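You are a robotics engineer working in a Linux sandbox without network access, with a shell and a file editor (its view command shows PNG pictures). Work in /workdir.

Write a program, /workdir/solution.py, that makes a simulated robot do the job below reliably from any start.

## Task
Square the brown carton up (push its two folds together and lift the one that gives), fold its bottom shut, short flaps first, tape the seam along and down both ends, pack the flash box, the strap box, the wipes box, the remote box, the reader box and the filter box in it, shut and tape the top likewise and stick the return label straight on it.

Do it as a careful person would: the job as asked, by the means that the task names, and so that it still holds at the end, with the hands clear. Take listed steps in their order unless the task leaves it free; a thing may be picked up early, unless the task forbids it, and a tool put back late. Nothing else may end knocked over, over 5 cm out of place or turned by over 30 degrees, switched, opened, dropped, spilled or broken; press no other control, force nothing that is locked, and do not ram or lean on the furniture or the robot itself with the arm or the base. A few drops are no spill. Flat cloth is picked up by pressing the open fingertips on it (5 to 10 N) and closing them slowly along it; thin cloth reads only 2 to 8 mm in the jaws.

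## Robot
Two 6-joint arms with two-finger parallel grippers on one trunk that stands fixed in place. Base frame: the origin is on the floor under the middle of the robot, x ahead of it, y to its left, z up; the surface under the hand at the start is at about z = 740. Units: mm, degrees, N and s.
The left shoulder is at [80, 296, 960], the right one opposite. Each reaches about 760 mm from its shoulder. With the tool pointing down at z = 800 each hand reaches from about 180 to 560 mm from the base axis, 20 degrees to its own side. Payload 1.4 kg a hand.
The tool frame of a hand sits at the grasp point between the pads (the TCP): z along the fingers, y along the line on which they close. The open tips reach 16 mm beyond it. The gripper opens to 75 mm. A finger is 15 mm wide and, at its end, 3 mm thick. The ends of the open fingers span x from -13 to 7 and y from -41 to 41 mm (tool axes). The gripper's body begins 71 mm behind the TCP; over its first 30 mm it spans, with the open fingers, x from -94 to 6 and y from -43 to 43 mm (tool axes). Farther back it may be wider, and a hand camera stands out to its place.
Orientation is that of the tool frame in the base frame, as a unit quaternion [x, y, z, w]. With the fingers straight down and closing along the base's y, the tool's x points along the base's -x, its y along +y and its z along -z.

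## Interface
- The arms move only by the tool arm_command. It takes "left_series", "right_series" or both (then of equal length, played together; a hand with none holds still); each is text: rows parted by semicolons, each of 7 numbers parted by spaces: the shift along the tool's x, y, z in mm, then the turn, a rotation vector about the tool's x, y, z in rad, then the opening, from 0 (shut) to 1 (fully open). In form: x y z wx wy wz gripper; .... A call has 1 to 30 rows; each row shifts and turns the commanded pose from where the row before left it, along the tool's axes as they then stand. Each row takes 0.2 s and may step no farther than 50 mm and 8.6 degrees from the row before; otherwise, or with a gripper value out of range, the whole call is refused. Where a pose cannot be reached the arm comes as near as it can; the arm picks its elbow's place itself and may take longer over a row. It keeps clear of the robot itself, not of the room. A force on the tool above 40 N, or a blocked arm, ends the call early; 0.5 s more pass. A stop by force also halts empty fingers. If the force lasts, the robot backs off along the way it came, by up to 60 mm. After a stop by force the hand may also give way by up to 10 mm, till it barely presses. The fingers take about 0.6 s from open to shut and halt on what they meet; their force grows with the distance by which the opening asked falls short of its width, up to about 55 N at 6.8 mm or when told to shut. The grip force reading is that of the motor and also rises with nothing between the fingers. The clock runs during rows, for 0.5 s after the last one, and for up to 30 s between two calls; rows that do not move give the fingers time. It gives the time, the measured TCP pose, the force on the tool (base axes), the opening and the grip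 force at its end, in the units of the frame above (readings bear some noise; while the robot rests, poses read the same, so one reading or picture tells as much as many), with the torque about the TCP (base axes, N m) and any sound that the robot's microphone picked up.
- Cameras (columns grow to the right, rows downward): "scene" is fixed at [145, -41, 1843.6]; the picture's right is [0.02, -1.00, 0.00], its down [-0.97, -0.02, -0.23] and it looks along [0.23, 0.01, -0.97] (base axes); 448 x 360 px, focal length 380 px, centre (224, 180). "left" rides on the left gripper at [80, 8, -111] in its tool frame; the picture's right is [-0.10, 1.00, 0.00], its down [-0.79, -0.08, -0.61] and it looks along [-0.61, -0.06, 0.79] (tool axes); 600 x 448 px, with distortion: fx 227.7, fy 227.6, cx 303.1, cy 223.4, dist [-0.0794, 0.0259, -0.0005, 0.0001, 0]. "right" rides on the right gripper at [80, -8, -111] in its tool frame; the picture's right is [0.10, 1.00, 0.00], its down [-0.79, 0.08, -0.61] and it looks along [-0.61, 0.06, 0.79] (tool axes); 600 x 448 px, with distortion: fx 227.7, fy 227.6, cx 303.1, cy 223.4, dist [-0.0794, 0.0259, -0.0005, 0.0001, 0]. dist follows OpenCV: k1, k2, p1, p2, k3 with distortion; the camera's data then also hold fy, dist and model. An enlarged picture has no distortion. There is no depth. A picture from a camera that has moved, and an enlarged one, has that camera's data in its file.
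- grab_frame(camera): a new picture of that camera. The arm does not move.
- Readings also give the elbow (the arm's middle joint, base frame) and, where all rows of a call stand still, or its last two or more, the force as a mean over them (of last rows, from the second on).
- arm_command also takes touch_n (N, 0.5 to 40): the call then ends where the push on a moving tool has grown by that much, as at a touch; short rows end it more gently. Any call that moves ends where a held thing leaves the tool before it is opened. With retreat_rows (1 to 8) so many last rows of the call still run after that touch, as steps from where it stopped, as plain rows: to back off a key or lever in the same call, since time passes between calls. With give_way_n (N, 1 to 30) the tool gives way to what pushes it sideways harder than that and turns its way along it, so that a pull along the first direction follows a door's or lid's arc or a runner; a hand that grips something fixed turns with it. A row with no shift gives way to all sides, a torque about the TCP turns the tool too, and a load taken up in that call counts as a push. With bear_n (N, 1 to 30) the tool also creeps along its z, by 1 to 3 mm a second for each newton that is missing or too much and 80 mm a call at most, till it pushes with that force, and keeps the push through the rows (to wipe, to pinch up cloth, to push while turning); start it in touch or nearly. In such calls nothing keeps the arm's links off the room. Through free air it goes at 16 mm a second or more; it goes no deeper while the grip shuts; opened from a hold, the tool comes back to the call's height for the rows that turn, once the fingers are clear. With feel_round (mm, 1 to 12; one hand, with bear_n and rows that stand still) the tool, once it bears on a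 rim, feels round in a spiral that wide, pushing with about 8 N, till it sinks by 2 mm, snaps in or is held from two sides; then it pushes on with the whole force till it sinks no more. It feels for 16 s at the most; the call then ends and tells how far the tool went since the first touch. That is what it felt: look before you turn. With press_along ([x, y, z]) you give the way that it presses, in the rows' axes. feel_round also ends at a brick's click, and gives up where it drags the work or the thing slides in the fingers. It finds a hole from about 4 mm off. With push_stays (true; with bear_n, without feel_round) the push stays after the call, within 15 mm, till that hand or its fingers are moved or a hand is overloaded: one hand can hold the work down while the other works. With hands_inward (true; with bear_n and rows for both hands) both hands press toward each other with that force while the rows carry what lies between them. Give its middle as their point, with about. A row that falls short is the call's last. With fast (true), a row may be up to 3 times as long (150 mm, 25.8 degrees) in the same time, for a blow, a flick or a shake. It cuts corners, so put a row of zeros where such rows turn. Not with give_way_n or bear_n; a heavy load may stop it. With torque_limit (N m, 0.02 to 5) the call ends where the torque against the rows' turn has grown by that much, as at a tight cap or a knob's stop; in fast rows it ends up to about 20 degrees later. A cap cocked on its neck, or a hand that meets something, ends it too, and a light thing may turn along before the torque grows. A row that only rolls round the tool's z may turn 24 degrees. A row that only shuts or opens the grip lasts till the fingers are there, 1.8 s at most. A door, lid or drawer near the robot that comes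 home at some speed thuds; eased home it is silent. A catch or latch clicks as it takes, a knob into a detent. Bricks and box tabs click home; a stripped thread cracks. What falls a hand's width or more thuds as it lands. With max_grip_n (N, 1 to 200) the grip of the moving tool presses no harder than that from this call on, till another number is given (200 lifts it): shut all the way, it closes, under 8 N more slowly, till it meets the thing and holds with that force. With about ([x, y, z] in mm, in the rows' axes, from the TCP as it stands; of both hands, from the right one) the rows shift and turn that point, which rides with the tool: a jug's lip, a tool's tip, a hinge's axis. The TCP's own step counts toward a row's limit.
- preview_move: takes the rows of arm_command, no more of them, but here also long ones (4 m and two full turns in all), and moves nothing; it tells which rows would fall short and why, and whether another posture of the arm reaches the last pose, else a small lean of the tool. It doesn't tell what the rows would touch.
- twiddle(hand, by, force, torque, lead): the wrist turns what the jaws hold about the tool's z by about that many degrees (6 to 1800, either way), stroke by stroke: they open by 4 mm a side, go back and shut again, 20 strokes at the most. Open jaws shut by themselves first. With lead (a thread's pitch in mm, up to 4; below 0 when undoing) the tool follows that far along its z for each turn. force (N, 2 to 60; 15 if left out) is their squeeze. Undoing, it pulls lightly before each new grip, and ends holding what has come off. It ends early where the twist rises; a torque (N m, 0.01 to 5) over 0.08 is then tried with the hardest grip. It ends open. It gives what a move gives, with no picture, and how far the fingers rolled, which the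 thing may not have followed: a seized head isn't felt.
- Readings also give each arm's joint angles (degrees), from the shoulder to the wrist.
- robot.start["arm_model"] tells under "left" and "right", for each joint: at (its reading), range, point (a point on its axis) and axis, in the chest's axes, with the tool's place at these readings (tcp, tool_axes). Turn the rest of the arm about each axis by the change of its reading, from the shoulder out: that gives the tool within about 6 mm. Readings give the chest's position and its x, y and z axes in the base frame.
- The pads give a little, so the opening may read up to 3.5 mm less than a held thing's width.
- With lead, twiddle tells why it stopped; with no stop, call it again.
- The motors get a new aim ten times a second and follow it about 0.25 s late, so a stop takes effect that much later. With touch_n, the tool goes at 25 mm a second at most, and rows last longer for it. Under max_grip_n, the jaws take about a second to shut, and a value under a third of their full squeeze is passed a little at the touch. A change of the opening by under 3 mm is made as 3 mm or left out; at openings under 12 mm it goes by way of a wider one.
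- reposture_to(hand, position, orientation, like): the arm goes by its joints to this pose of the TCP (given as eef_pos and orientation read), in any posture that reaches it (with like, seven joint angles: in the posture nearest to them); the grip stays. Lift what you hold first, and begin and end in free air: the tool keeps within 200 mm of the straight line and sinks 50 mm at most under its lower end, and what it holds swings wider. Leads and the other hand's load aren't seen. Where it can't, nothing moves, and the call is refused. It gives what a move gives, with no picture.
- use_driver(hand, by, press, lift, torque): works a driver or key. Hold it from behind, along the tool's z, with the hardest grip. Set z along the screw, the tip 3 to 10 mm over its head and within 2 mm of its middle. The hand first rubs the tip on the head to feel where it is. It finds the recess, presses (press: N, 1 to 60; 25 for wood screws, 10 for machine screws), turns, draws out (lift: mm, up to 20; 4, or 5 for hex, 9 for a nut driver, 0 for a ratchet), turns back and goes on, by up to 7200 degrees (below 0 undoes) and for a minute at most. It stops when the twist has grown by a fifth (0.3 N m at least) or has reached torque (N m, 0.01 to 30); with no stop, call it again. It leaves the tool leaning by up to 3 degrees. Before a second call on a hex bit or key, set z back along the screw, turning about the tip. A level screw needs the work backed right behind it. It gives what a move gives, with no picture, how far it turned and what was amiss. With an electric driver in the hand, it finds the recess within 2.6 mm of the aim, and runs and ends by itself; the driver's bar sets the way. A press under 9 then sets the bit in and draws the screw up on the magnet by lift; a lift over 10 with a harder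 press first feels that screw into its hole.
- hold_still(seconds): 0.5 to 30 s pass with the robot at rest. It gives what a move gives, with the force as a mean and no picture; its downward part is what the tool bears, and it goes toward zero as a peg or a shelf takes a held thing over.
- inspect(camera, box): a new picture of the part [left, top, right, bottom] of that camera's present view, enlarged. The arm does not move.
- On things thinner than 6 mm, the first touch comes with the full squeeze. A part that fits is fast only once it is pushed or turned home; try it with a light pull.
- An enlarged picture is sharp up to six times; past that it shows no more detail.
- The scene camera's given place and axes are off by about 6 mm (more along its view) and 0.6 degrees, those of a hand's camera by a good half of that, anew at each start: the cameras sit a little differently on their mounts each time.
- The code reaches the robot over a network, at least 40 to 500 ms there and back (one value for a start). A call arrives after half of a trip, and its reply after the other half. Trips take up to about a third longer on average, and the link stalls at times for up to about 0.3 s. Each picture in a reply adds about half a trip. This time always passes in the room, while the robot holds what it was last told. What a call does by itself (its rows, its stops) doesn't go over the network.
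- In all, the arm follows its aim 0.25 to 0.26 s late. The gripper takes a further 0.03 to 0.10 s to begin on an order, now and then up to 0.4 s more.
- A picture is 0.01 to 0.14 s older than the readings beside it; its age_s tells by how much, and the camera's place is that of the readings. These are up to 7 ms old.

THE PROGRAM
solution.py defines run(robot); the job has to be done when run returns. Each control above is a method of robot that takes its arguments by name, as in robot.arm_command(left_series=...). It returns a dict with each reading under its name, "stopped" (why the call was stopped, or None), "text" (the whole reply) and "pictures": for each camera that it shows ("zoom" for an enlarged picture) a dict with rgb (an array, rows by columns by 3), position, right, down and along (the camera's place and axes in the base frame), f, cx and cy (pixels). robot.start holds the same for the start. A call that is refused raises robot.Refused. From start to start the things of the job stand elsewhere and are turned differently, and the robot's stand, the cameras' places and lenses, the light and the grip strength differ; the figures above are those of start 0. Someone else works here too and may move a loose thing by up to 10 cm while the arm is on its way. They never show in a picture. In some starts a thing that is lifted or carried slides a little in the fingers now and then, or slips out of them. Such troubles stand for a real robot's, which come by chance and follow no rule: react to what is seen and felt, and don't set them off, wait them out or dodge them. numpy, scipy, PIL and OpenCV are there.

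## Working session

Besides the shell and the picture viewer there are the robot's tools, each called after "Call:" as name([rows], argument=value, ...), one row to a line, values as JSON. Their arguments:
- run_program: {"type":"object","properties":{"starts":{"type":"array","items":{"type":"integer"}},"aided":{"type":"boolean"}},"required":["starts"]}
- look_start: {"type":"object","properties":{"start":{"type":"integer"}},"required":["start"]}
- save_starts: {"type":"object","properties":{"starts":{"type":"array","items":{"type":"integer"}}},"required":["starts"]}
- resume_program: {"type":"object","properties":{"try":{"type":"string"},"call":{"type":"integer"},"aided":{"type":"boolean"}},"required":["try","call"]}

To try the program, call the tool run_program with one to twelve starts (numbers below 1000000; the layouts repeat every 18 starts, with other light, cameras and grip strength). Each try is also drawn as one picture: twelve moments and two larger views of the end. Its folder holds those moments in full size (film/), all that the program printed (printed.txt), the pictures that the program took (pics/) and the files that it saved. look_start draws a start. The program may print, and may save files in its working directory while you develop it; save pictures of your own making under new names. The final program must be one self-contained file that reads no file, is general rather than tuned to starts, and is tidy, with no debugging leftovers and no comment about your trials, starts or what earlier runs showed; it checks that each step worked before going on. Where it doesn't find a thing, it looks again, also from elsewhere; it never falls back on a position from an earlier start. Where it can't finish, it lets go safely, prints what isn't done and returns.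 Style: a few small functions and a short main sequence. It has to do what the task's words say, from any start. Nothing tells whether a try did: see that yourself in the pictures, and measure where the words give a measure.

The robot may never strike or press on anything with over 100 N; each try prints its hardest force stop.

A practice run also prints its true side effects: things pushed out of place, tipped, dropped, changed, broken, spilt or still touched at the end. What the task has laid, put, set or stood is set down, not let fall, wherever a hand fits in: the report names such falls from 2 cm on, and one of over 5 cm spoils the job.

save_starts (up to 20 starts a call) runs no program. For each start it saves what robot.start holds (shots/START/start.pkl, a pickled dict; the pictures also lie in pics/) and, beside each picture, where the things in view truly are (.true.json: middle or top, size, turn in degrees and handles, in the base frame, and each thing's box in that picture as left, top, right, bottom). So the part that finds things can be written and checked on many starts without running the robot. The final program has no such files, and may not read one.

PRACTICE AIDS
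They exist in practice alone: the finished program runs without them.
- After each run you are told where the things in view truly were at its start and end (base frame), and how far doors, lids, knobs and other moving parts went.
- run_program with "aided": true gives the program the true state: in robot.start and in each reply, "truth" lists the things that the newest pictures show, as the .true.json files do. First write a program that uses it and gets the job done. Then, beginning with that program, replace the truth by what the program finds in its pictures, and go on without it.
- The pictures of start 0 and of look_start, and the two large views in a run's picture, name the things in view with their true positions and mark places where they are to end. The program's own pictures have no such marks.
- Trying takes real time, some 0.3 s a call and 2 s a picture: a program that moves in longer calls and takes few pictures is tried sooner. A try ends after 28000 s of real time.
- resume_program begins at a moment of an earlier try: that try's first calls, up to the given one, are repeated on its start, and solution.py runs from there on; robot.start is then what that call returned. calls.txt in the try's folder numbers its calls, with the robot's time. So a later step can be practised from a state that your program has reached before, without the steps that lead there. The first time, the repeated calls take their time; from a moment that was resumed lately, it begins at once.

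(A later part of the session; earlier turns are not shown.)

View /workdir/runs/143_start404/film.png

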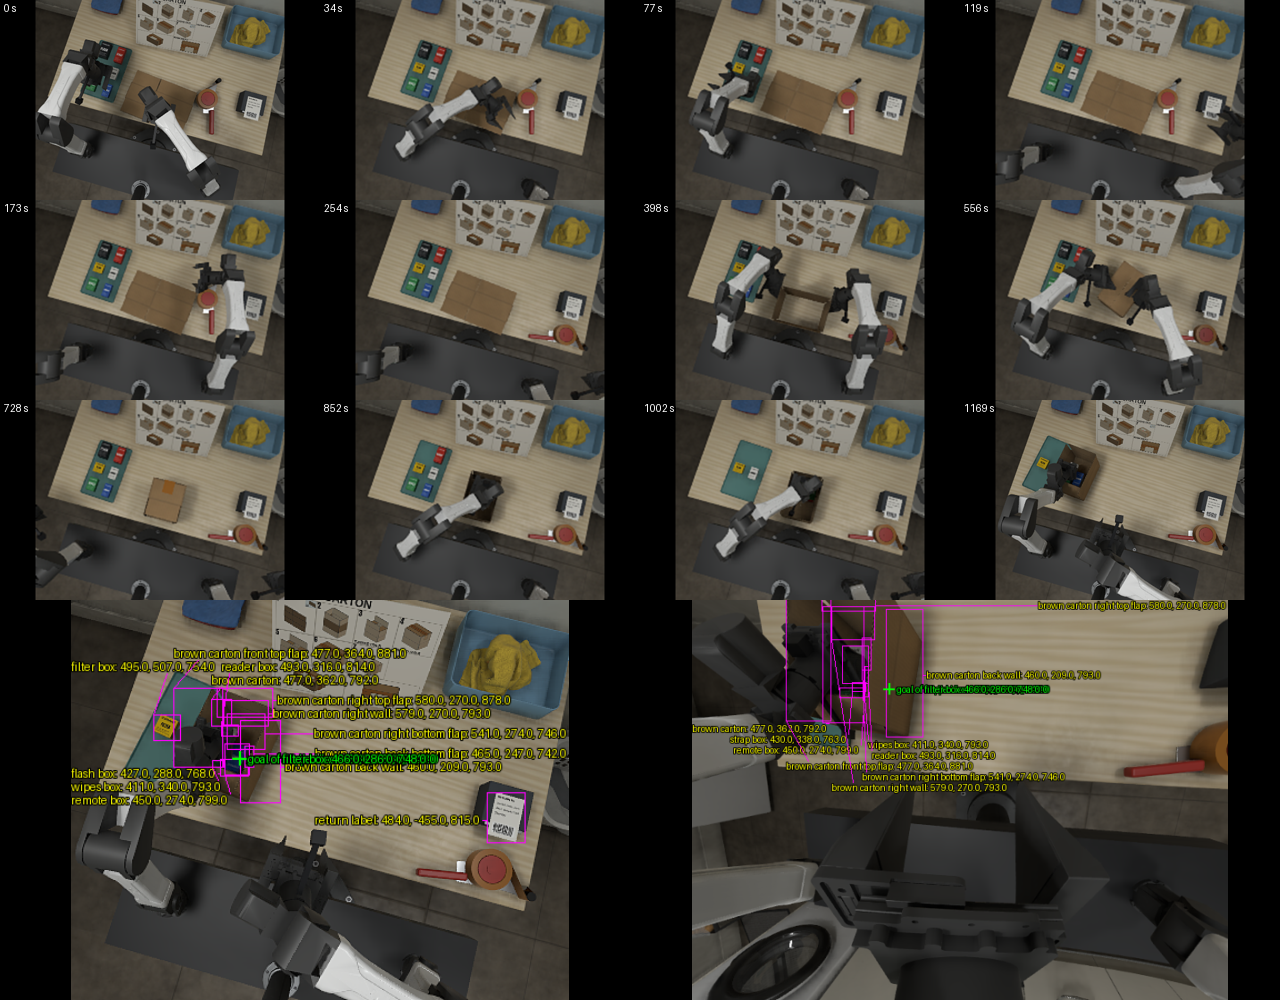

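```bash
cd /workdir && cat src/9_job.py
```

```text
# ---------------------------------------------------------------- the job

TO_FOLD, SEALED = carton(UPRIGHT, OPEN, SHUT), carton(UPRIGHT, SHUT, SHUT)
SHEARS = 0, 20, 28, 36, 48, 60, 72, 90
BOTTOM_FOLDS, TOP_FOLDS = {1: 138, -1: 138}, {1: 100, -1: 145}  # how deep the left and the right short flap can go


class Job(Planner):
    """The steps of the job. Each looks first at how things stand, so it can be begun anew."""

    def __init__(self, robot):
        super().__init__(robot)
        self.home, self.again = None, False

    def middle(self, x, yaw):
        """A place for the carton between the tray and the tape gun, at least x ahead."""
        gun = self.home or self.places[GUN.name]
        return Place(max(x, self.places['table'].x + 90), (self.places['tray'].y + gun.y) / 4, yaw)

    def flat_place(self):
        return Place(max(410, self.places['table'].x + 130), min(self.places['tray'].y - 352, 90), 0)

    def expect(self, wanted, *others, why):
        self.find(wanted, *others)
        if self.forms[wanted.name] is not wanted and self.examine(wanted, *others) is not wanted:
            raise Failed(why)

    def form(self, usual, *others):
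        """Looks at a thing before a step: it has its usual form at the first go, and any of these later on."""
        if self.again:
            return self.examine(usual, *others)
        self.find(usual)
        return usual

    def prepare(self):
        self.calibrate()
        self.survey()
        for thing in TRAY, GUN, FEEDER, FLAT:
            self.find(thing)
        for box in BOXES:
            self.places[box.name] = self.places['tray']
            self.find(box)

    def take_gun_from_front(self):
        self.take(RIGHT, [GUN], lambda place, ahead=10: picking(RIGHT, GUN, from_front(ahead), place))
        self.home = self.home or self.places[GUN.name]

    def turn_gun(self):
        """Lays the gun down so that it can be gripped from behind."""
        self.take_gun_from_front()
        place = self.places[GUN.name]
        self.blocks['work'] = [Block(self.middle(400, 0), (-150, -170, 0), (150, 170, 790)),
                               Block(self.flat_place(), (-100, -272, 0), (50, 0, 790))]
        guesses = [Place(place.x + x, place.y + y, yaw).moved(-90)
                   for x in (-50, 0, 60, 130, 220) for y in (-140, -70, 0) for yaw in (-100, -80, 70, 90)]
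        grasp, load, self.right.load = self.right.grasp, self.right.load, Load()
        park = self.station(GUN, guesses, lambda park: picking(RIGHT, GUN, FROM_BEHIND, park),
                            lambda park: picking(RIGHT, GUN, grasp, park))
        self.right.load = load
        del self.blocks['work']
        self.lay(RIGHT, park)
        self.withdraw(RIGHT)

    def return_gun(self):
        self.take_gun_from_front()
        self.lay(RIGHT, self.home)
        self.withdraw(RIGHT)
        if self.find(GUN).apart(self.home) > 30:
            raise Failed('the tape gun is not back in its place')

    def lay_out(self):
        """Drags the flat carton to a place that suits the squaring, unless it lies well."""
        place = self.places['carton']
        if self.suit(FLAT, self.opening, place)[0] > 3:
            end = self.station(FLAT, [self.flat_place()], self.opening,
                               lambda end, ahead=20: dragging(place, end, ahead))
            self.do(*self.approach([FLAT], lambda place, ahead=20: dragging(place, end, ahead)))
            self.note(FLAT, end)
            self.withdraw()
            if self.find(FLAT).apart(end) > 45:
                raise Failed('the carton has not followed')

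    def shear(self):
        return next(shear for shear in SHEARS if lying(shear) is self.forms['carton'])

    def opening(self, place, left=10, right=26):
        return squaring(place, self.shear(), left, right)

    def square(self):
        forms = [lying(shear) for shear in SHEARS]
        if self.form(*forms) is FLAT:
            self.lay_out()
        if self.forms['carton'] is not lying():
            near, *rest, back = self.approach([self.forms['carton']], self.opening)
            rise = self.right.point(self.right.aim.at)[2] - TABLE - 1.3
            self.steer(RIGHT, [way.but(rise * Z) for way in near[RIGHT]], Z, 1 + self.shear() / 4)
            self.do(*rest)
            self.wait(2)
            self.do(back)
            self.note(lying(), Place(*self.right.point()[:2], self.places['carton'].yaw).moved(5, 79))
            self.withdraw()
            self.expect(*forms[::-1], why='the carton has not stayed square')

    def tip(self, kind, thing, after, guess, pitch, *plans):
        """Turns the carton by a quarter, to a place that suits the next plans."""
        if self.form(thing, after) is not thing:
            return
        place = self.places['carton']
        end = self.station(after, [guess], lambda end, pitch=pitch: tipping(kind, place, end, pitch), *plans)
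        self.do(*self.approach([thing], lambda place, pitch=pitch: tipping(kind, place, end, pitch)))
        self.note(after, end)
        self.withdraw()
        self.expect(after, thing, why='the carton has not turned')

    def fold_short_flaps(self, height, lower, deepest):
        forms = [carton(height, upper, lower) for upper in (HALF_SHUT, OPEN)]
        fold, back = self.approach(forms, lambda place, ahead=20: short_flaps(place, height + 46.5, deepest, ahead))
        self.do(fold)
        self.wait(12)
        self.do(back)
        self.withdraw()
        self.expect(*forms, why='the short flaps are not folded')

    def swivel(self, hand, thing, guess, *plans):
        """Drags the carton by a long flap to a place that suits the next plans."""
        z = thing.solids[0][1][2] - 16
        place = self.find(thing)
        roomy = thing._replace(solids=[*thing.solids, ((0, -30, 0), (170, 30, 900))]) if hand == LEFT else thing
        end = self.station(roomy, [guess], lambda end, ahead=45: swivelling(hand, place, end, z, ahead), *plans)
        if place.apart(end) < 20:
            return
        shut, *rest = self.approach([thing], lambda place, ahead=45: swivelling(hand, place, end, z, ahead))
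        self.do(shut)
        if self.arms[hand].width < 1.2:
            raise Failed('the flap is not in the jaws')
        self.do(*rest)
        self.note(thing, end)
        self.withdraw()
        if self.find(thing).apart(end) > 45:
            raise Failed('the carton has not followed')

    def shut_long_flaps(self, height, lower, plan):
        """Folds the long flaps, however they stand, and leaves the left hand on them."""
        stands, hinge = (HALF_SHUT, SHUT, *AJAR), height + 50.5
        upright, shut, *_ = forms = [carton(height, upper, lower) for upper in stands]
        form = self.form(*forms)
        left, _, right, _ = next(stand for stand, each in zip(stands, forms) if each is form)
        if form is upright:
            self.swivel(LEFT, upright, self.middle(450, -22), lambda place: plan(place, hinge, 0, 0),
                        lambda place: stroke(place, hinge + 2, FROM_BEHIND))
        elif form is shut:
            plan = holding
        for phase in self.approach([form], lambda place: plan(place, hinge, left, right)):
            self.do(phase)
            bearing = [arm for arm in self.arms.values() if arm.aim.force[2] < -10 and arm.aim.p[2] > hinge]
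            if any(abs(arm.point(arm.aim.at)[2] - hinge) > 14 for arm in bearing):
                raise Failed('the long flaps do not shut')
        self.note(shut, self.places['carton'])

    def seal(self, height, lower, plan):
        """Shuts the long flaps and tapes the seam."""
        shut = carton(height, SHUT, lower)
        self.shut_long_flaps(height, lower, plan)
        self.take(RIGHT, [GUN], lambda place: picking(RIGHT, GUN, FROM_BEHIND, place), [RIGHT])
        place = self.find(shut, near=[LEFT], free=())
        self.travel(RIGHT, *stroke(place, height + 52.5, self.right.grasp)[0][RIGHT])
        self.check_grasp(RIGHT)
        self.heard = ''
        self.do(*stroke(place, height + 52.5, self.right.grasp)[:3])
        play = np.clip(END - 4 - place.local(self.right.point(self.right.aim.at))[0], 0, 25)
        self.do(*stroke(place, height + 52.5, self.right.grasp, play)[3:])
        strips = [strip.count('rip') for strip in self.heard.split('snap')]
        self.attempt(Job.lay_gun)
        if max(strips[:-1], default=0) < 14:
            raise Failed('the tape has not gone on in one strip')
        self.expect(shut, carton(height, AJAR[0], lower), why='the tape does not hold')

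    def lay_gun(self):
        self.withdraw(LEFT)
        if self.right.held:
            self.lay(RIGHT, self.places[GUN.name])
        self.withdraw(RIGHT)

    def in_carton(self, forms):
        """Tells whether a box was last over the carton and is not to be seen beside it."""
        (room,), place = self.blocks['carton'], self.places['carton']
        if room.distance(self.places[forms[0].name].at(0, 0, UPRIGHT)) > 30:
            return False
        view = self.view(around(room.corners(), 130))
        beside = [guess for guess in self.guesses(forms[0], view, place, 240)
                  if room.distance(guess.at(0, 0, UPRIGHT)) > 10]
        found = self.spot(forms, [view], beside)
        if found:
            self.note(*found)
        else:
            self.forget(forms[0].name)
        return not found

    def take_box(self, forms, berth):
        box = forms[0]
        self.take(LEFT, forms, lambda place, ahead=berth.take: picking(LEFT, box, from_above(box, ahead), place))

    def take_box_anew(self, berth):
        """Sets the held box on a free place at the tray's far end, where the hand can lean more, and takes it again."""
        box, tray = self.left.held, self.places['tray'].facing(0)
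        others = [block for other in BOXES for block in self.blocks.get(other.name, ())]
        free = [spot for spot in (tray.moved(100, -42), tray.moved(100, 42))
                if all(block.distance(spot.at(x, 0, TABLE + 10)) > 45 for block in others for x in (-10, 30))]
        if free:
            self.lay(LEFT, min(free, key=self.places[box.name].apart))
            self.withdraw(LEFT)
            self.take_box([box], berth)

    def pack(self, number):
        box, berth = BOXES[number], BERTHS[number]
        forms = [box, on_its_side(box)] if self.again else [box]
        if self.in_carton(forms):
            return
        self.take_box(forms, berth)
        if self.left.grasp.ahead < 7:
            self.take_box_anew(berth)
        self.hover(box_drop(self.left.held, berth, self.places['carton'], self.left.grasp)[0])
        self.check_grasp(LEFT)
        place = self.find(TO_FOLD, near=[LEFT], free=[RIGHT])
        hover, lower, let_go, back = box_drop(self.left.held, berth, place, self.left.grasp)
        self.do(hover, lower)
        self.wait()
        if self.left.point(ZERO)[2] > self.left.aim.tcp[2] + 17:
            self.do(dict(left=[way.but(grip=0) for way in back[LEFT]]))
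            raise Failed(f'the {box.name} does not go down')
        self.left.carry()
        self.places[box.name] = place
        self.do(let_go, back)
        self.withdraw()
        if not self.in_carton(forms):
            raise Failed(f'the {box.name} is not in the carton')

    def shift(self):
        self.blocks['home'] = [Block(self.home, *solid) for solid in GUN.solids]
        self.tip(SHIFT, SEALED, SEALED, self.middle(410, 25), 25, lambda place: label_stick(place))
        self.forget('home')

    def label_on_feeder(self, if_hidden):
        shape = placed(FED_LABEL, *self.places[FEEDER.name])
        view = self.view(around(points_of(shape), 60))
        return view.match(shape) > .4 if view.seen(shape) > .3 else if_hidden

    def take_label(self):
        for phase in self.approach([FEEDER], label_pick):
            self.move(**phase)
        self.right.carry(HELD_LABEL, LABEL_GRASP)

    def lay_label(self):
        self.hover(label_stick(self.find(SEALED, free=[LEFT]), self.right.grasp)[0])
        if self.label_on_feeder(False):
            self.right.carry()
            raise Failed('the label is still on its feeder')
        self.check_grasp(RIGHT, [LEFT])
        *lay, press = label_stick(self.find(SEALED, near=[LEFT], free=[LEFT]), self.right.grasp)
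        self.hover(lay[0])
        self.right.carry()
        self.do(*lay)
        self.withdraw(RIGHT)
        self.do(press)
        self.withdraw()

    def stick_label(self):
        if not self.right.held and (not self.again or self.label_on_feeder(True)):
            self.take_label()
        if self.right.held:
            self.lay_label()
        spot = self.note(STUCK_LABEL, label_spot(self.find(SEALED)))
        if self.find(STUCK_LABEL).apart(spot) > 25:
            raise Failed('the label is not straight on the carton')

    def stand_up(self):
        def hug(place, pitch=64):
            return tipping(STAND_UP, place, place.moved(yaw=-90), pitch)[:3]

        if self.suit(lying(), hug, self.find(lying()))[0] > 2:
            self.tip(CARRY, lying(), lying(), self.middle(400, 0), 25, hug)
        self.tip(STAND_UP, lying(), carton(UPSIDE_DOWN), self.middle(330, -90), 62,
                 lambda place, ahead=20: short_flaps(place, UPSIDE_DOWN + 46.5, BOTTOM_FOLDS, ahead))

    def standing_shear(self):
        """The angle between the walls of the upturned carton."""
        def model(x, y, yaw, shear):
            return placed(carton(UPSIDE_DOWN, shear=shear).shape, x, y, yaw)

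        start = vec(*self.find(carton(UPSIDE_DOWN)), 90)
        return fit([self.view(around(points_of(model(*start)), 30))], model, start, (4, 4, 2, 4), 3)[3]

    def true_up(self):
        """Takes the skew out of the upturned carton, in which the short flaps would jam."""
        twist = 0
        for _ in range(4):
            shear = self.standing_shear()
            if abs(shear - 90) <= 3.5:
                return
            twist += (90 - shear) / 2
            self.do(*self.approach([carton(UPSIDE_DOWN, shear=shear)],
                                   lambda place, ahead=45: truing(place, twist, ahead)))
            self.withdraw()
        raise Failed('the carton is out of square')

    def shut_bottom(self):
        self.fold_short_flaps(UPSIDE_DOWN, OPEN, BOTTOM_FOLDS)

    def tape_bottom(self):
        self.seal(UPSIDE_DOWN, OPEN, bottom_flaps)

    def flip_once(self):
        self.tip(FIRST_FLIP, carton(UPSIDE_DOWN, SHUT), ON_END, self.middle(405, 0), 69,
                 lambda place, pitch=64: tipping(SECOND_FLIP, place, place, pitch))

    def flip_again(self):
        self.tip(SECOND_FLIP, ON_END, TO_FOLD, self.middle(400, 0), 64,
                 lambda place: [phase for box, berth in zip(BOXES[:4], BERTHS)
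                                for phase in box_drop(box, berth, place, from_above(box, 20))[:2]])

    def turn_between(self):
        self.swivel(RIGHT, TO_FOLD, self.middle(385, 90),
                    lambda place: box_drop(BOXES[4], BERTHS[4], place.moved(yaw=-180), from_above(BOXES[4], 20)),
                    lambda place, ahead=20: short_flaps(place.moved(yaw=-180), UPRIGHT + 46.5, TOP_FOLDS, ahead))
        self.note(TO_FOLD, self.places['carton'].moved(yaw=-180))

    def shut_top(self):
        self.fold_short_flaps(UPRIGHT, SHUT, TOP_FOLDS)

    def tape_top(self):
        self.seal(UPRIGHT, SHUT, top_flaps)

    def give_up(self):
        """Sets down what the hands hold, the label on its feeder."""
        self.recover()
        if self.right.held:
            *_, (above,), (held,), peel = (phase[RIGHT] for phase in label_pick(self.places[FEEDER.name]))
            self.travel(RIGHT, peel[-1])
            self.right.carry()
            self.go(RIGHT, held, above, above.but(-40 * above.R[:, 2]))
            self.withdraw()

    def attempt(self, step, *arguments):
        """Does a step, and begins it anew a few times if it fails."""
        for tries_left in range(3, -1, -1):
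            self.again = tries_left < 3
            try:
                if self.again:
                    self.recover()
                return step(self, *arguments)
            except (Failed, self.robot.Refused):
                if not tries_left:
                    raise


STEPS = [('find the things', Job.prepare), ('lay the tape gun ready', Job.turn_gun),
         ('square the carton up', Job.square), ('stand it on its top', Job.stand_up),
         ('set its walls square', Job.true_up), ('fold the short bottom flaps', Job.shut_bottom),
         ('shut and tape the bottom', Job.tape_bottom),
         ('tip the carton on its end', Job.flip_once), ('stand it upright', Job.flip_again),
         *((f'pack the {box.name}', Job.pack, k) for k, box in enumerate(BOXES[:4])),
         ('turn the carton for packing', Job.turn_between),
         *((f'pack the {box.name}', Job.pack, k) for k, box in enumerate(BOXES[4:], 4)),
         ('fold the short top flaps', Job.shut_top), ('shut and tape the top', Job.tape_top),
         ('set the carton ready for the label', Job.shift), ('put the tape gun back', Job.return_gun),
         ('stick the label on', Job.stick_label)]


def run(robot):
    job = Job(robot)
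    for number, (_, *step) in enumerate(STEPS):
        try:
            job.attempt(*step)
        except (Failed, robot.Refused) as error:
            with contextlib.suppress(Failed, robot.Refused):
                job.attempt(Job.give_up)
            print(f'Stopped, as {error}. Not done:', ', '.join(name for name, *_ in STEPS[number:]))
            return
```

```bash
cd /workdir && cat src/2_rig.py; sed -n 470,524p runs/143_start404/calls.txt | tr '\n' ';'
```

```text
# ---------------------------------------------------------------- moving

RESTS = [vec(swing, -8, 110, 72, 0, 0) for swing in (20, 60, 105)]


class Arm:
    """One arm: its calibration, its last readings and what it was last told."""

    def __init__(self, hand, reply):
        self.hand, self.base = hand, SHOULDER[hand]
        self.load, self.held, self.grasp = Load(), None, None
        self.offsets, self.mount = np.zeros((2, 6))
        self.read(reply)
        self.mounted = Lens.of(reply['pictures'][hand], self.reading)
        self.aim, self.sent = Way(ZERO, DOWN, self.width), None
        self.adopt()

    def read(self, reply):
        hand, side = self.hand, SIDE[self.hand]
        swing, lift, _, bend, pitch, tilt, roll = self.angles = reply[hand + '_joint angles']
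        self.q = vec(-side * swing, lift, bend, pitch, -side * (tilt - 90), -side * roll)
        self.reading = vec(*reply[hand + '_eef_pos']), Rotation.from_quat(reply[hand + '_orientation']).as_matrix()
        self.force, self.torque = vec(*reply[hand + '_wrist_force']), vec(*reply[hand + '_wrist_torque'])
        self.width = reply[hand + '_gripper_width']

    def commanded(self):
        """The pose that the motors pull toward, roughly, as their load shows it."""
        frames = chain(self.q)
        twist = [R @ axis @ self.torque for axis, (_, R) in zip(AXES, frames)]
        load = torques(frames, frames[-1][0], self.force) + twist
        return forward(self.q - SERVO_GIVE * load, SHOULDER[self.hand])

    def adopt(self):
        """Goes on from where the arm is, after a stop."""
        self.sent, self.aim, self.unsure = self.commanded(), Way(*self.pose(), self.aim.grip, ZERO, ZERO), True

    def carry(self, thing=None, grasp=None):
        """Notes what the hand holds, and how."""
        self.held, self.grasp, self.load = thing, grasp, Load()
        if thing:
            _, _, weight, middle, cover = thing.freight
            self.load = Load(weight, grasp.local(middle), np.c_[grasp.local(cover[:, :3]), cover[:, 3]])

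    def burden(self, q, force=ZERO, at=TIP):
        frames = chain(q)
        p, R = frames[-1]
        return torques(frames, p + R @ self.load.middle, -self.load.weight * Z) - torques(frames, p + R @ at, force)

    def joints(self):
        return self.q + self.offsets + sag(self.q) + GEAR_GIVE * self.burden(self.q)

    def pose(self):
        return forward(self.joints(), self.base)

    def point(self, at=TIP):
        p, R = self.pose()
        return p + R @ at

    def solve(self, ways):
        return inverse(np.array([way.tcp for way in ways]), np.array([way.R for way in ways]), self.base)

    def way(self, q, grip=0):
        return Way(*forward(q, self.base), grip, ZERO, ZERO)

    def give(self, q, way):
        return self.offsets + sag(q) + (SERVO_GIVE + GEAR_GIVE) * self.burden(q, way.force, way.at)

    def posture(self, way):
        """Joint angles for a way. Where it is out of reach, the tool gives up its lean sooner than its place."""
        def miss(q):
            p, R = forward(q, self.base)
            return np.r_[p + R @ way.at - way.p, rotvec(way.R.T @ R)]

        q, = self.solve([way])
        low, high = vec(LOWER + (1, 1, 6, 1, 1, 1), UPPER - 1) + self.give(np.clip(q, LOWER, UPPER), way)
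        if (q < low).any() or (q > high).any():
            q = least_squares(miss, np.clip(q, low + .5, high - .5), bounds=(low, high), max_nfev=15).x
        return q

    def command(self, way):
        """The pose to ask for so that the soft arm takes up a way and pushes as it says."""
        q = self.posture(way)
        return forward(np.clip(q - self.give(q, way), LOWER + 1, UPPER - 1), SHOULDER[self.hand])

    def balls(self):
        return balls(self.joints(), self.base, self.width, self.load.balls)


def ball_gaps(middles, radii, others, sizes):
    """How far each ball of one arm is from the other arm, less the margin that the robot keeps round their links."""
    radii, sizes = (each + 12 * (np.arange(len(each)) < 7) for each in (radii, sizes))
    return (norm(middles[..., None, :] - others[..., None, :, :]) - sizes).min(-1) - radii


def row_text(start, end, grip):
    (p0, R0), (p1, R1) = start, end
    return ' '.join('%.5f' % v for v in (*(R0.T @ (p1 - p0)), *np.radians(rotvec(R0.T @ R1)), min(grip / 75, 1)))


def row_number(stopped):
    return int(next(iter(re.findall(r'row (\d+)', stopped)), 1))


def rows_between(start, end, step, turn):
    return int(max(norm(end[0] - start[0]) / step, norm(rotvec(start[1].T @ end[1])) / turn)) + 1


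class Rig:
    """The robot with its calibration, and the obstacles that it knows of."""

    def __init__(self, robot):
        self.robot, self.heard, self.moving = robot, '', False
        self.arms = {hand: Arm(hand, robot.start) for hand in HANDS}
        self.left, self.right = self.arms.values()
        self.scene, self.scene_error = Lens.of(robot.start['pictures']['scene']), np.zeros(6)
        self.wood = {'scene': wood_tint(robot.start['pictures']['scene']['rgb'], self.scene)}
        self.blocks = {'table': [Block(ORIGIN, (0, -900, 0), (900, 900, 825)),
                                 Block(ORIGIN, (575, -900, 0), (1500, 900, 1100))]}

    def call(self, name, **arguments):
        reply = getattr(self.robot, name)(**arguments)
        for arm in self.arms.values():
            arm.read(reply)
        self.moving = name != 'hold_still'
        self.heard += reply.get('heard', '')
        return reply

    def wait(self, seconds=.5):
        self.call('hold_still', seconds=seconds)

    def move(self, step=15, turn=7, left=(), right=(), **options):
        """Leads one hand or both through their ways, in step. Gives the reason if they were stopped."""
        paths = {arm: ways for arm, ways in ((self.left, left), (self.right, right)) if ways}
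        todo = [[arm.aim for arm in paths]]
        for ends in zip(*paths.values()):
            count = max(max(rows_between((a.tcp, a.R), (b.tcp, b.R), step, turn), int(norm(b.force - a.force) / 3) + 1)
                        for a, b in zip(todo[-1], ends))
            todo += zip(*(a.toward(b, count) for a, b in zip(todo[-1], ends)))
        todo, stopped = todo[1:], None
        while todo and not stopped:
            rows, sent = [], [arm.sent for arm in paths]
            while todo and len(rows) < 30:
                poses = [Way(*arm.command(way), at=ZERO) for arm, way in zip(paths, todo[0])]
                parts = max(rows_between(a, b, 48, 8.4) for a, b in zip(sent, poses))
                sent = [Way(*a, at=ZERO).toward(b, parts)[0][:2] for a, b in zip(sent, poses)]
                rows.append(list(zip(todo[0] if parts > 1 else todo.pop(0), sent)))
            stopped = self.play(dict(zip(paths, zip(*rows))), options)
            if stopped:
                todo = [[way for way, _ in row] for row in rows[row_number(stopped) - 1:]] + todo
                if 'blocked' in stopped and max(norm(way.force) for way in todo[0]) > 6:
                    return self.move(step, turn, **self.eased(paths, todo), **options)
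                if 'left the tool' in stopped and not any(arm.held for arm in paths):
                    stopped = None
            if not stopped and any(norm(arm.point(arm.aim.at) - arm.aim.p) > 45 for arm in paths):
                stopped = 'held back'
        for arm in self.arms.values():
            if stopped and norm(arm.commanded()[0] - arm.sent[0]) > 25:
                arm.adopt()
        return stopped

    def eased(self, arms, todo):
        """Both hands' ways with a lighter push, to go on with where a wrist has bent too far under it."""
        tracks = {arm: len(todo) * [arm.aim] for arm in self.arms.values()} | dict(zip(arms, zip(*todo)))
        for arm in tracks:
            arm.adopt()
        return {arm.hand: [way.but(force=.8 * way.force) for way in ways] for arm, ways in tracks.items()}

    def play(self, rows, options):
        poses = {arm: [arm.sent] + [pose for _, pose in rows[arm]] for arm in rows}
        series = {arm.hand + '_series': ';'.join(row_text(before, pose, way.grip)
                                                 for before, (way, pose) in zip(poses[arm], rows[arm])) for arm in rows}
        reply = self.call('arm_command', **series, **options)
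        stopped = reply['stopped'] or next((key for key in reply if 'out of reach' in key), None)
        for arm in rows:
            arm.aim, arm.sent = rows[arm][-1]
            if stopped:
                arm.adopt()
            if stopped and "row's line" in stopped:
                (start, _), (end, R) = poses[arm][row_number(stopped) - 1:][:2]
                line = end - start
                arm.sent = start + line * ((arm.sent[0] - start) @ line) / max(line @ line, 1e-6), R
        return stopped

    def go(self, hand, *ways, **options):
        return self.move(**{hand: ways}, **options)

    def clearance(self, hand, q, grip, ignore=()):
        """Least distance from an arm in the postures q to obstacles and the other arm; fingertips may come nearer."""
        middles, radii = balls(q, self.arms[hand].base, grip, self.arms[hand].load.balls)
        radii = radii - 12 * np.isin(radii, FINGER_BALLS[:2, 3])
        blocks = TRUNK + [block for name in self.blocks if name not in ignore for block in self.blocks[name]]
        gaps = [block.distance(middles) - radii for block in blocks]
        for name, other in self.arms.items():
            if name != hand and name not in ignore:
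                gaps.append(ball_gaps(middles, radii, *other.balls()))
        return np.min(gaps, (0, -1))

    def route(self, hand, start, end, grip):
        """Postures that lead from start to end with room to spare, by as short a way as is found."""
        def judged(stops):
            u = np.linspace(0, 1, 14)[:, None]
            q = (stops[:, :-1, None] * (1 - u) + stops[:, 1:, None] * u).reshape(len(stops), -1, 6)
            away = np.minimum(abs(q - start).max(-1) + rooms[0], abs(q - end).max(-1) + rooms[1])
            lack = np.maximum(np.minimum(away - 3, 25) - self.clearance(hand, q, grip), 0).max(-1)
            cost = norm(np.diff(stops, axis=1) * vec(1, 1, 1, .6, .6, .4)).sum(-1) + 12 * lack
            return stops[cost.argmin()], lack[cost.argmin()]

        rooms = self.clearance(hand, np.array([start, end]), grip)
        best, lack = judged(np.linspace(start, end, 4)[None])
        for spread in (12, 25, 12, 40, 20, 8, 50, 25, 12, 6):
            if lack < 2:
                break
            stops = np.repeat(best[None], 80, 0)
            stops[1:, 1:3] += spread * (RANDOM.normal(size=(79, 1, 6)) + RANDOM.normal(size=(79, 2, 6))) / 1.4
            stops[:, 1:3] = np.clip(stops[:, 1:3], LOWER + 5, UPPER - 5)
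            best, lack = judged(stops)
        if lack > 20:
            raise Failed(f'there is no free way for the {hand} arm')
        return best

    def travel(self, hand, way):
        """Takes a hand through free air to a way, round what is known to stand there."""
        arm = self.arms[hand]
        stops = self.route(hand, arm.posture(arm.aim), arm.posture(way), max(arm.width, way.grip))
        postures = [q for a, b in zip(stops, stops[1:]) for q in np.linspace(a, b, int(abs(b - a).max() / 6) + 2)[1:]]
        stopped = self.go(hand, *(arm.way(q, way.grip) for q in postures[:-1]), way, step=48, turn=8.4)
        if stopped:
            raise Failed(f'the {hand} arm was stopped on its way')
        if arm.unsure:
            with contextlib.suppress(self.robot.Refused):
                self.call('reposture_to', hand=hand, position=arm.sent[0].tolist(), like=list(arm.angles),
                          orientation=Rotation.from_matrix(arm.sent[1]).as_quat().tolist())
                arm.unsure = False

    def rest(self, hand, level=0):
        """Draws an empty arm back, the farther the higher the level."""
        arm = self.arms[hand]
        way = arm.way(RESTS[level] * vec(SIDE[hand], 1, 1, 1, 1, 1))
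        if norm(arm.aim.tcp - way.tcp) > 1:
            self.travel(hand, way)

    def lens(self, camera, given=None):
        """A camera's lens as calibrated, for its whole picture or for the given uncorrected one."""
        arm = self.arms.get(camera)
        if arm:
            return (given or arm.mounted).nudged(arm.mount).carried(*arm.pose())
        return (given or self.scene).nudged(self.scene_error)

    def picture(self, points, camera):
        """An enlarged picture of the room round these points, its lens with and without correction, and its scale."""
        if self.moving:
            self.wait()
        lens = self.lens(camera)
        pixels = np.clip(lens.project(points), 0, lens.size)
        half = lens.size / 2 * np.clip((np.ptp(pixels, axis=0) / lens.size).max(), 1 / 7, 1)
        middle = np.clip((pixels.min(0) + pixels.max(0)) / 2, half, lens.size - half)
        box = [int(v) for v in (*(middle - half), *(middle + half))]
        picture = self.robot.inspect(camera=camera, box=box)['pictures']['zoom']
        given = Lens.of(picture, self.arms[camera].reading if camera in HANDS else None)
        return picture['rgb'], self.lens(camera, given), given, norm(points.mean(0) - lens.position) / given.f

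    def view(self, points, camera='scene'):
        """A sorted picture of the room round these points, in which the robot counts as unseen."""
        view = View.of(*self.picture(points, camera), self.wood[camera])
        for arm in self.arms.values():
            blank(view.kinds, view.lens, *balls(arm.joints(), arm.base, arm.width))
        if camera == 'scene':
            view.kinds[(view.drawn(BODY) > 0) & np.isin(view.kinds, NEUTRAL)] = UNSEEN
        return view
470 964.0 s inspect;471 964.7 s inspect;472 968.3 s arm_command;473 969.7 s hold_still;474 970.1 s inspect;475 970.7 s inspect;476 972.2 s arm_command;477 976.4 s arm_command;478 977.8 s hold_still;479 978.1 s inspect;480 978.8 s inspect;481 981.5 s arm_command;482 984.3 s arm_command;483 988.9 s arm_command;484 990.2 s hold_still;485 990.6 s inspect;486 991.2 s inspect;487 992.0 s inspect;488 992.7 s inspect;489 994.2 s arm_command;490 999.5 s arm_command;491 1000.9 s hold_still;492 1002.5 s arm_command;493 1006.4 s arm_command;494 1011.0 s arm_command;495 1012.3 s hold_still;496 1012.7 s inspect;497 1013.3 s inspect;498 1014.1 s inspect;499 1019.0 s arm_command;500 1020.4 s hold_still;501 1020.8 s inspect;502 1021.4 s inspect;503 1023.0 s arm_command;504 1026.2 s arm_command;505 1027.6 s hold_still;506 1028.0 s inspect;507 1028.7 s inspect;508 1030.5 s arm_command;509 1036.7 s arm_command;510 1038.2 s arm_command;511 1040.2 s arm_command;512 1047.2 s arm_command;513 1048.9 s arm_command;514 1050.3 s hold_still;515 1050.7 s inspect;516 1051.4 s inspect;517 1055.0 s arm_command;518 1056.4 s hold_still;519 1056.7 s inspect;520 1057.4 s inspect;521 1058.8 s arm_command;522 1063.1 s arm_command;523 1064.5 s hold_still;524 1064.8 s inspect;
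```

```bash
cd /workdir && cat src/8_planner.py; cat dev/stub.py; cat tools/ll; cat dev/cfg.json
```

```text
# ---------------------------------------------------------------- carrying plans out

def ease(lacks, usual, spreads, start=0):
    """The cost and the numbers that leave the least lacks and stray little from the usual ones."""
    if not len(usual):
        return 0, []
    found = least_squares(lambda u: np.r_[lacks(usual + u * spreads), u], np.full(len(usual), start), max_nfev=40,
                          ftol=.001)
    return found.cost, list(usual + found.x * spreads)


def usual_numbers(plan):
    return plan.__defaults__ or ()


class Planner(Bench):
    """Suits plans to the arms' reach and to the room on the table, and carries them out."""

    def strain(self, phases, thing):
        """By how much each way of a plan for a thing falls short of the joints' limits and of room."""
        tracks, lacks, covers = {hand: [] for hand in HANDS if hand in phases[0]}, [], []
        for phase, (hand, ways) in itertools.product(phases, tracks.items()):
            ways += phase.get(hand) or ways[-1:] * max(len(phase.get(other, ())) for other in HANDS)
        for hand, ways in tracks.items():
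            arm = self.arms[hand]
            q = arm.solve(ways)
            covers += balls(q, arm.base, 0)
            lacks += [9 - slack(q - arm.offsets).ravel(),
                      .4 * (8 - self.clearance(hand, q, ways[0].grip, (thing.name, *HANDS)))]
        if len(tracks) > 1:
            lacks += [.4 * (10 - ball_gaps(*covers)[:, :7].min(-1))]
        return np.maximum(np.concatenate(lacks), 0)

    def crowding(self, thing, place):
        """By how much a thing at a place would overhang the table or come too near others."""
        grid = vec(*itertools.product(np.linspace(0, 1, 5), np.linspace(0, 1, 5), (0, 1)))
        points = place.world(np.vstack([low + grid * (vec(*high) - low) for low, high in thing.solids]))
        points[:, 2] = np.maximum(points[:, 2], TABLE + 5)
        gaps = [min(block.distance(points).min() for block in blocks) for name, blocks in self.blocks.items()
                if name not in (thing.name, 'table')]
        return np.maximum(np.r_[.4 * (10 - self.inset(points).min()), .6 * (25 - vec(*gaps))], 0)

    def suit(self, thing, plan, place):
        """How badly a plan suits a place at best, and the plan's numbers for that."""
        usual = usual_numbers(plan)
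        return min(ease(lambda x: self.strain(plan(place, *x), thing), usual, 10, start) for start in (0, -1.5, 1.5))

    def station(self, thing, guesses, *plans):
        """A place for a thing, near one of the guesses, where there is room for it and for all these plans."""
        def lacks(x):
            place, numbers = Place(*x[:3]), iter(x[3:])
            strains = [self.strain(plan(place, *itertools.islice(numbers, len(usual_numbers(plan)))), thing)
                       for plan in plans]
            return np.concatenate([*strains, self.crowding(thing, place)])

        usual = [number for plan in plans for number in usual_numbers(plan)]
        starts = sorted(([*guess, *usual] for guess in guesses), key=lambda x: norm(lacks(x)))[:4]
        return Place(*min(ease(lacks, x, (60, 60, *np.full(len(x) - 2, 10))) for x in starts)[1][:3])

    def do(self, *phases):
        for phase in phases:
            if self.move(**phase):
                raise Failed('a hand was stopped')

    def steer(self, hand, ways, axes, within):
        """Goes through ways in free air and makes up, along these axes, for what friction holds the arm back."""
        bias = ZERO
        for way in ways:
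            for _ in range(4):
                self.do({hand: [way.but(bias)]})
                miss = (way.p - self.arms[hand].point(way.at)) * axes
                if norm(miss) < within:
                    break
                bias = bias + miss

    def hover(self, phase):
        for hand in HANDS:
            if hand in phase:
                self.travel(hand, *phase[hand])

    def withdraw(self, *hands):
        for hand in hands or HANDS:
            self.rest(hand, 1)

    def approach(self, forms, plan, free=HANDS):
        """Does the first two phases of a plan, anew whenever the thing has moved meanwhile. Gives the other phases."""
        thing, place = forms[0], self.find(*forms, free=free)
        for _ in range(5):
            cost, numbers = self.suit(thing, plan, place)
            hover = plan(place, *numbers)[0]
            hands = [hand for hand in HANDS if hand in hover]
            self.hover(hover)
            before, place = place, self.find(*forms, near=hands, free=free)
            hover, down, *rest = plan(place, *numbers)
            if place.apart(before) > 25 and self.suit(thing, plan, place)[0] > cost + 15:
                break
            off = max(norm(self.arms[hand].aim.tcp - hover[hand][0].tcp) for hand in hands)
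            if place.apart(before) < 25 and off < 30:
                self.do(hover)
                if not self.move(**down, touch_n=18) and self.stays(thing.name, hands):
                    return rest
                self.do(hover)
                place = self.find(*forms, near=hands, free=free)
        raise Failed(f'the {thing.name} cannot be reached')

    def take(self, hand, forms, plan, free=HANDS):
        """Picks a thing up, and notes how it sits in the jaws."""
        arm = self.arms[hand]
        shut, up = self.approach(forms, plan, free)
        way, (p, R) = arm.aim, arm.pose()
        self.do(shut)
        thing = min(forms, key=lambda form: abs(arm.width - form.freight.width))
        if abs(arm.width - thing.freight.width) > 5:
            raise Failed(f'the {thing.name} is not in the jaws')
        place = self.places[thing.name]
        self.forget(thing.name)
        arm.carry(thing, Grasp(place.local(p) * (1, 0, 1), place.R.T @ way.R @ rot(Y, rotvec(way.R.T @ R)[1])))
        self.do(up)

    def holds(self, hand):
        arm = self.arms[hand]
        return bool(arm.held) and abs(arm.width - arm.held.freight.width) < 6

    def check_grasp(self, hand, near=()):
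        """Looks whether the held thing has slid in the jaws, and notes how it sits now."""
        def model(*slide):
            return posed(solid(arm.held.shape), *arm.grasp.slid(*slide).pose(*arm.pose()))

        arm = self.arms[hand]
        views = [self.view(around(points_of(model(0, 0, 0)), 30), camera) for camera in ('scene', *(near or [hand]))]
        if not self.holds(hand):
            raise Failed(f'the {arm.held.name} has slipped out of the jaws')
        arm.carry(arm.held, arm.grasp.slid(*fit(views, model, ZERO, (4, 4, 3), 3, 3)))

    def lay(self, hand, place):
        """Sets the held thing down."""
        arm = self.arms[hand]
        thing = arm.held
        self.travel(hand, picking(hand, thing, arm.grasp, place)[0][hand][0].but(grip=0))
        self.check_grasp(hand)
        hover, down, _, _ = picking(hand, thing, arm.grasp, place)
        way = down[hand][-1].but(grip=0)
        self.do({hand: [way.but(30 * Z), way.but(3 * Z)], 'step': 10})
        arm.carry()
        self.do({hand: [way]}, {hand: down[hand][-1:]}, {hand: down[hand][::-1] + hover[hand]})
        self.note(thing, place)

    def recover(self):
        """Eases off, lifts the hands clear, sets down what they carry and draws them back."""
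        touching = {}
        for hand, arm in self.arms.items():
            if arm.held and not self.holds(hand):
                self.note(arm.held, Place(*arm.point()[:2], self.places[arm.held.name].yaw))
                arm.carry()
            if arm.aim.force.any() or self.clearance(hand, arm.joints(), arm.width) < 15:
                touching[hand] = [Way(*arm.pose(), 0 if arm.held else max(arm.width + 10, arm.aim.grip), ZERO, ZERO)]
        self.move(**touching)
        for hand, (way,) in touching.items():
            self.go(hand, way.but(25 * (Z - way.R[:, 2])), way.but(110 * Z - 25 * way.R[:, 2]))
        for hand, arm in self.arms.items():
            if arm.held and arm.held.solids:
                self.lay(hand, self.places[arm.held.name])
        self.withdraw()
import sys, traceback; sys.path.insert(0,'/workdir/dev')
import hooks, exp
def run(robot):
    try: exp.run(hooks.Spy(robot))
    except Exception: hooks.log('EXC',' < '.join(f'{f.name}:{f.lineno}' for f in traceback.extract_tb(sys.exc_info()[2])[:1:-1]),traceback.format_exc().strip().split('\n')[-1])
#!/bin/bash
# ll [start] [from-pattern] [lines]: log of the newest run
sed 's/  */ /g; s/\[ /[/g; s/ \]/]/g; s/\. / /g; s/\.\]/]/g; s/ q\[[^]]*\]/'"${Q:+&}"'/' $(/workdir/tools/last $1)/log.txt | sed -n "/${2:-.}/,\$p" | grep -vE "${V:-travel}" | cut -c1-${W:-170} | head -${3:-60}
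{"until":"stick_label","peeks":[],"ends":0}
```

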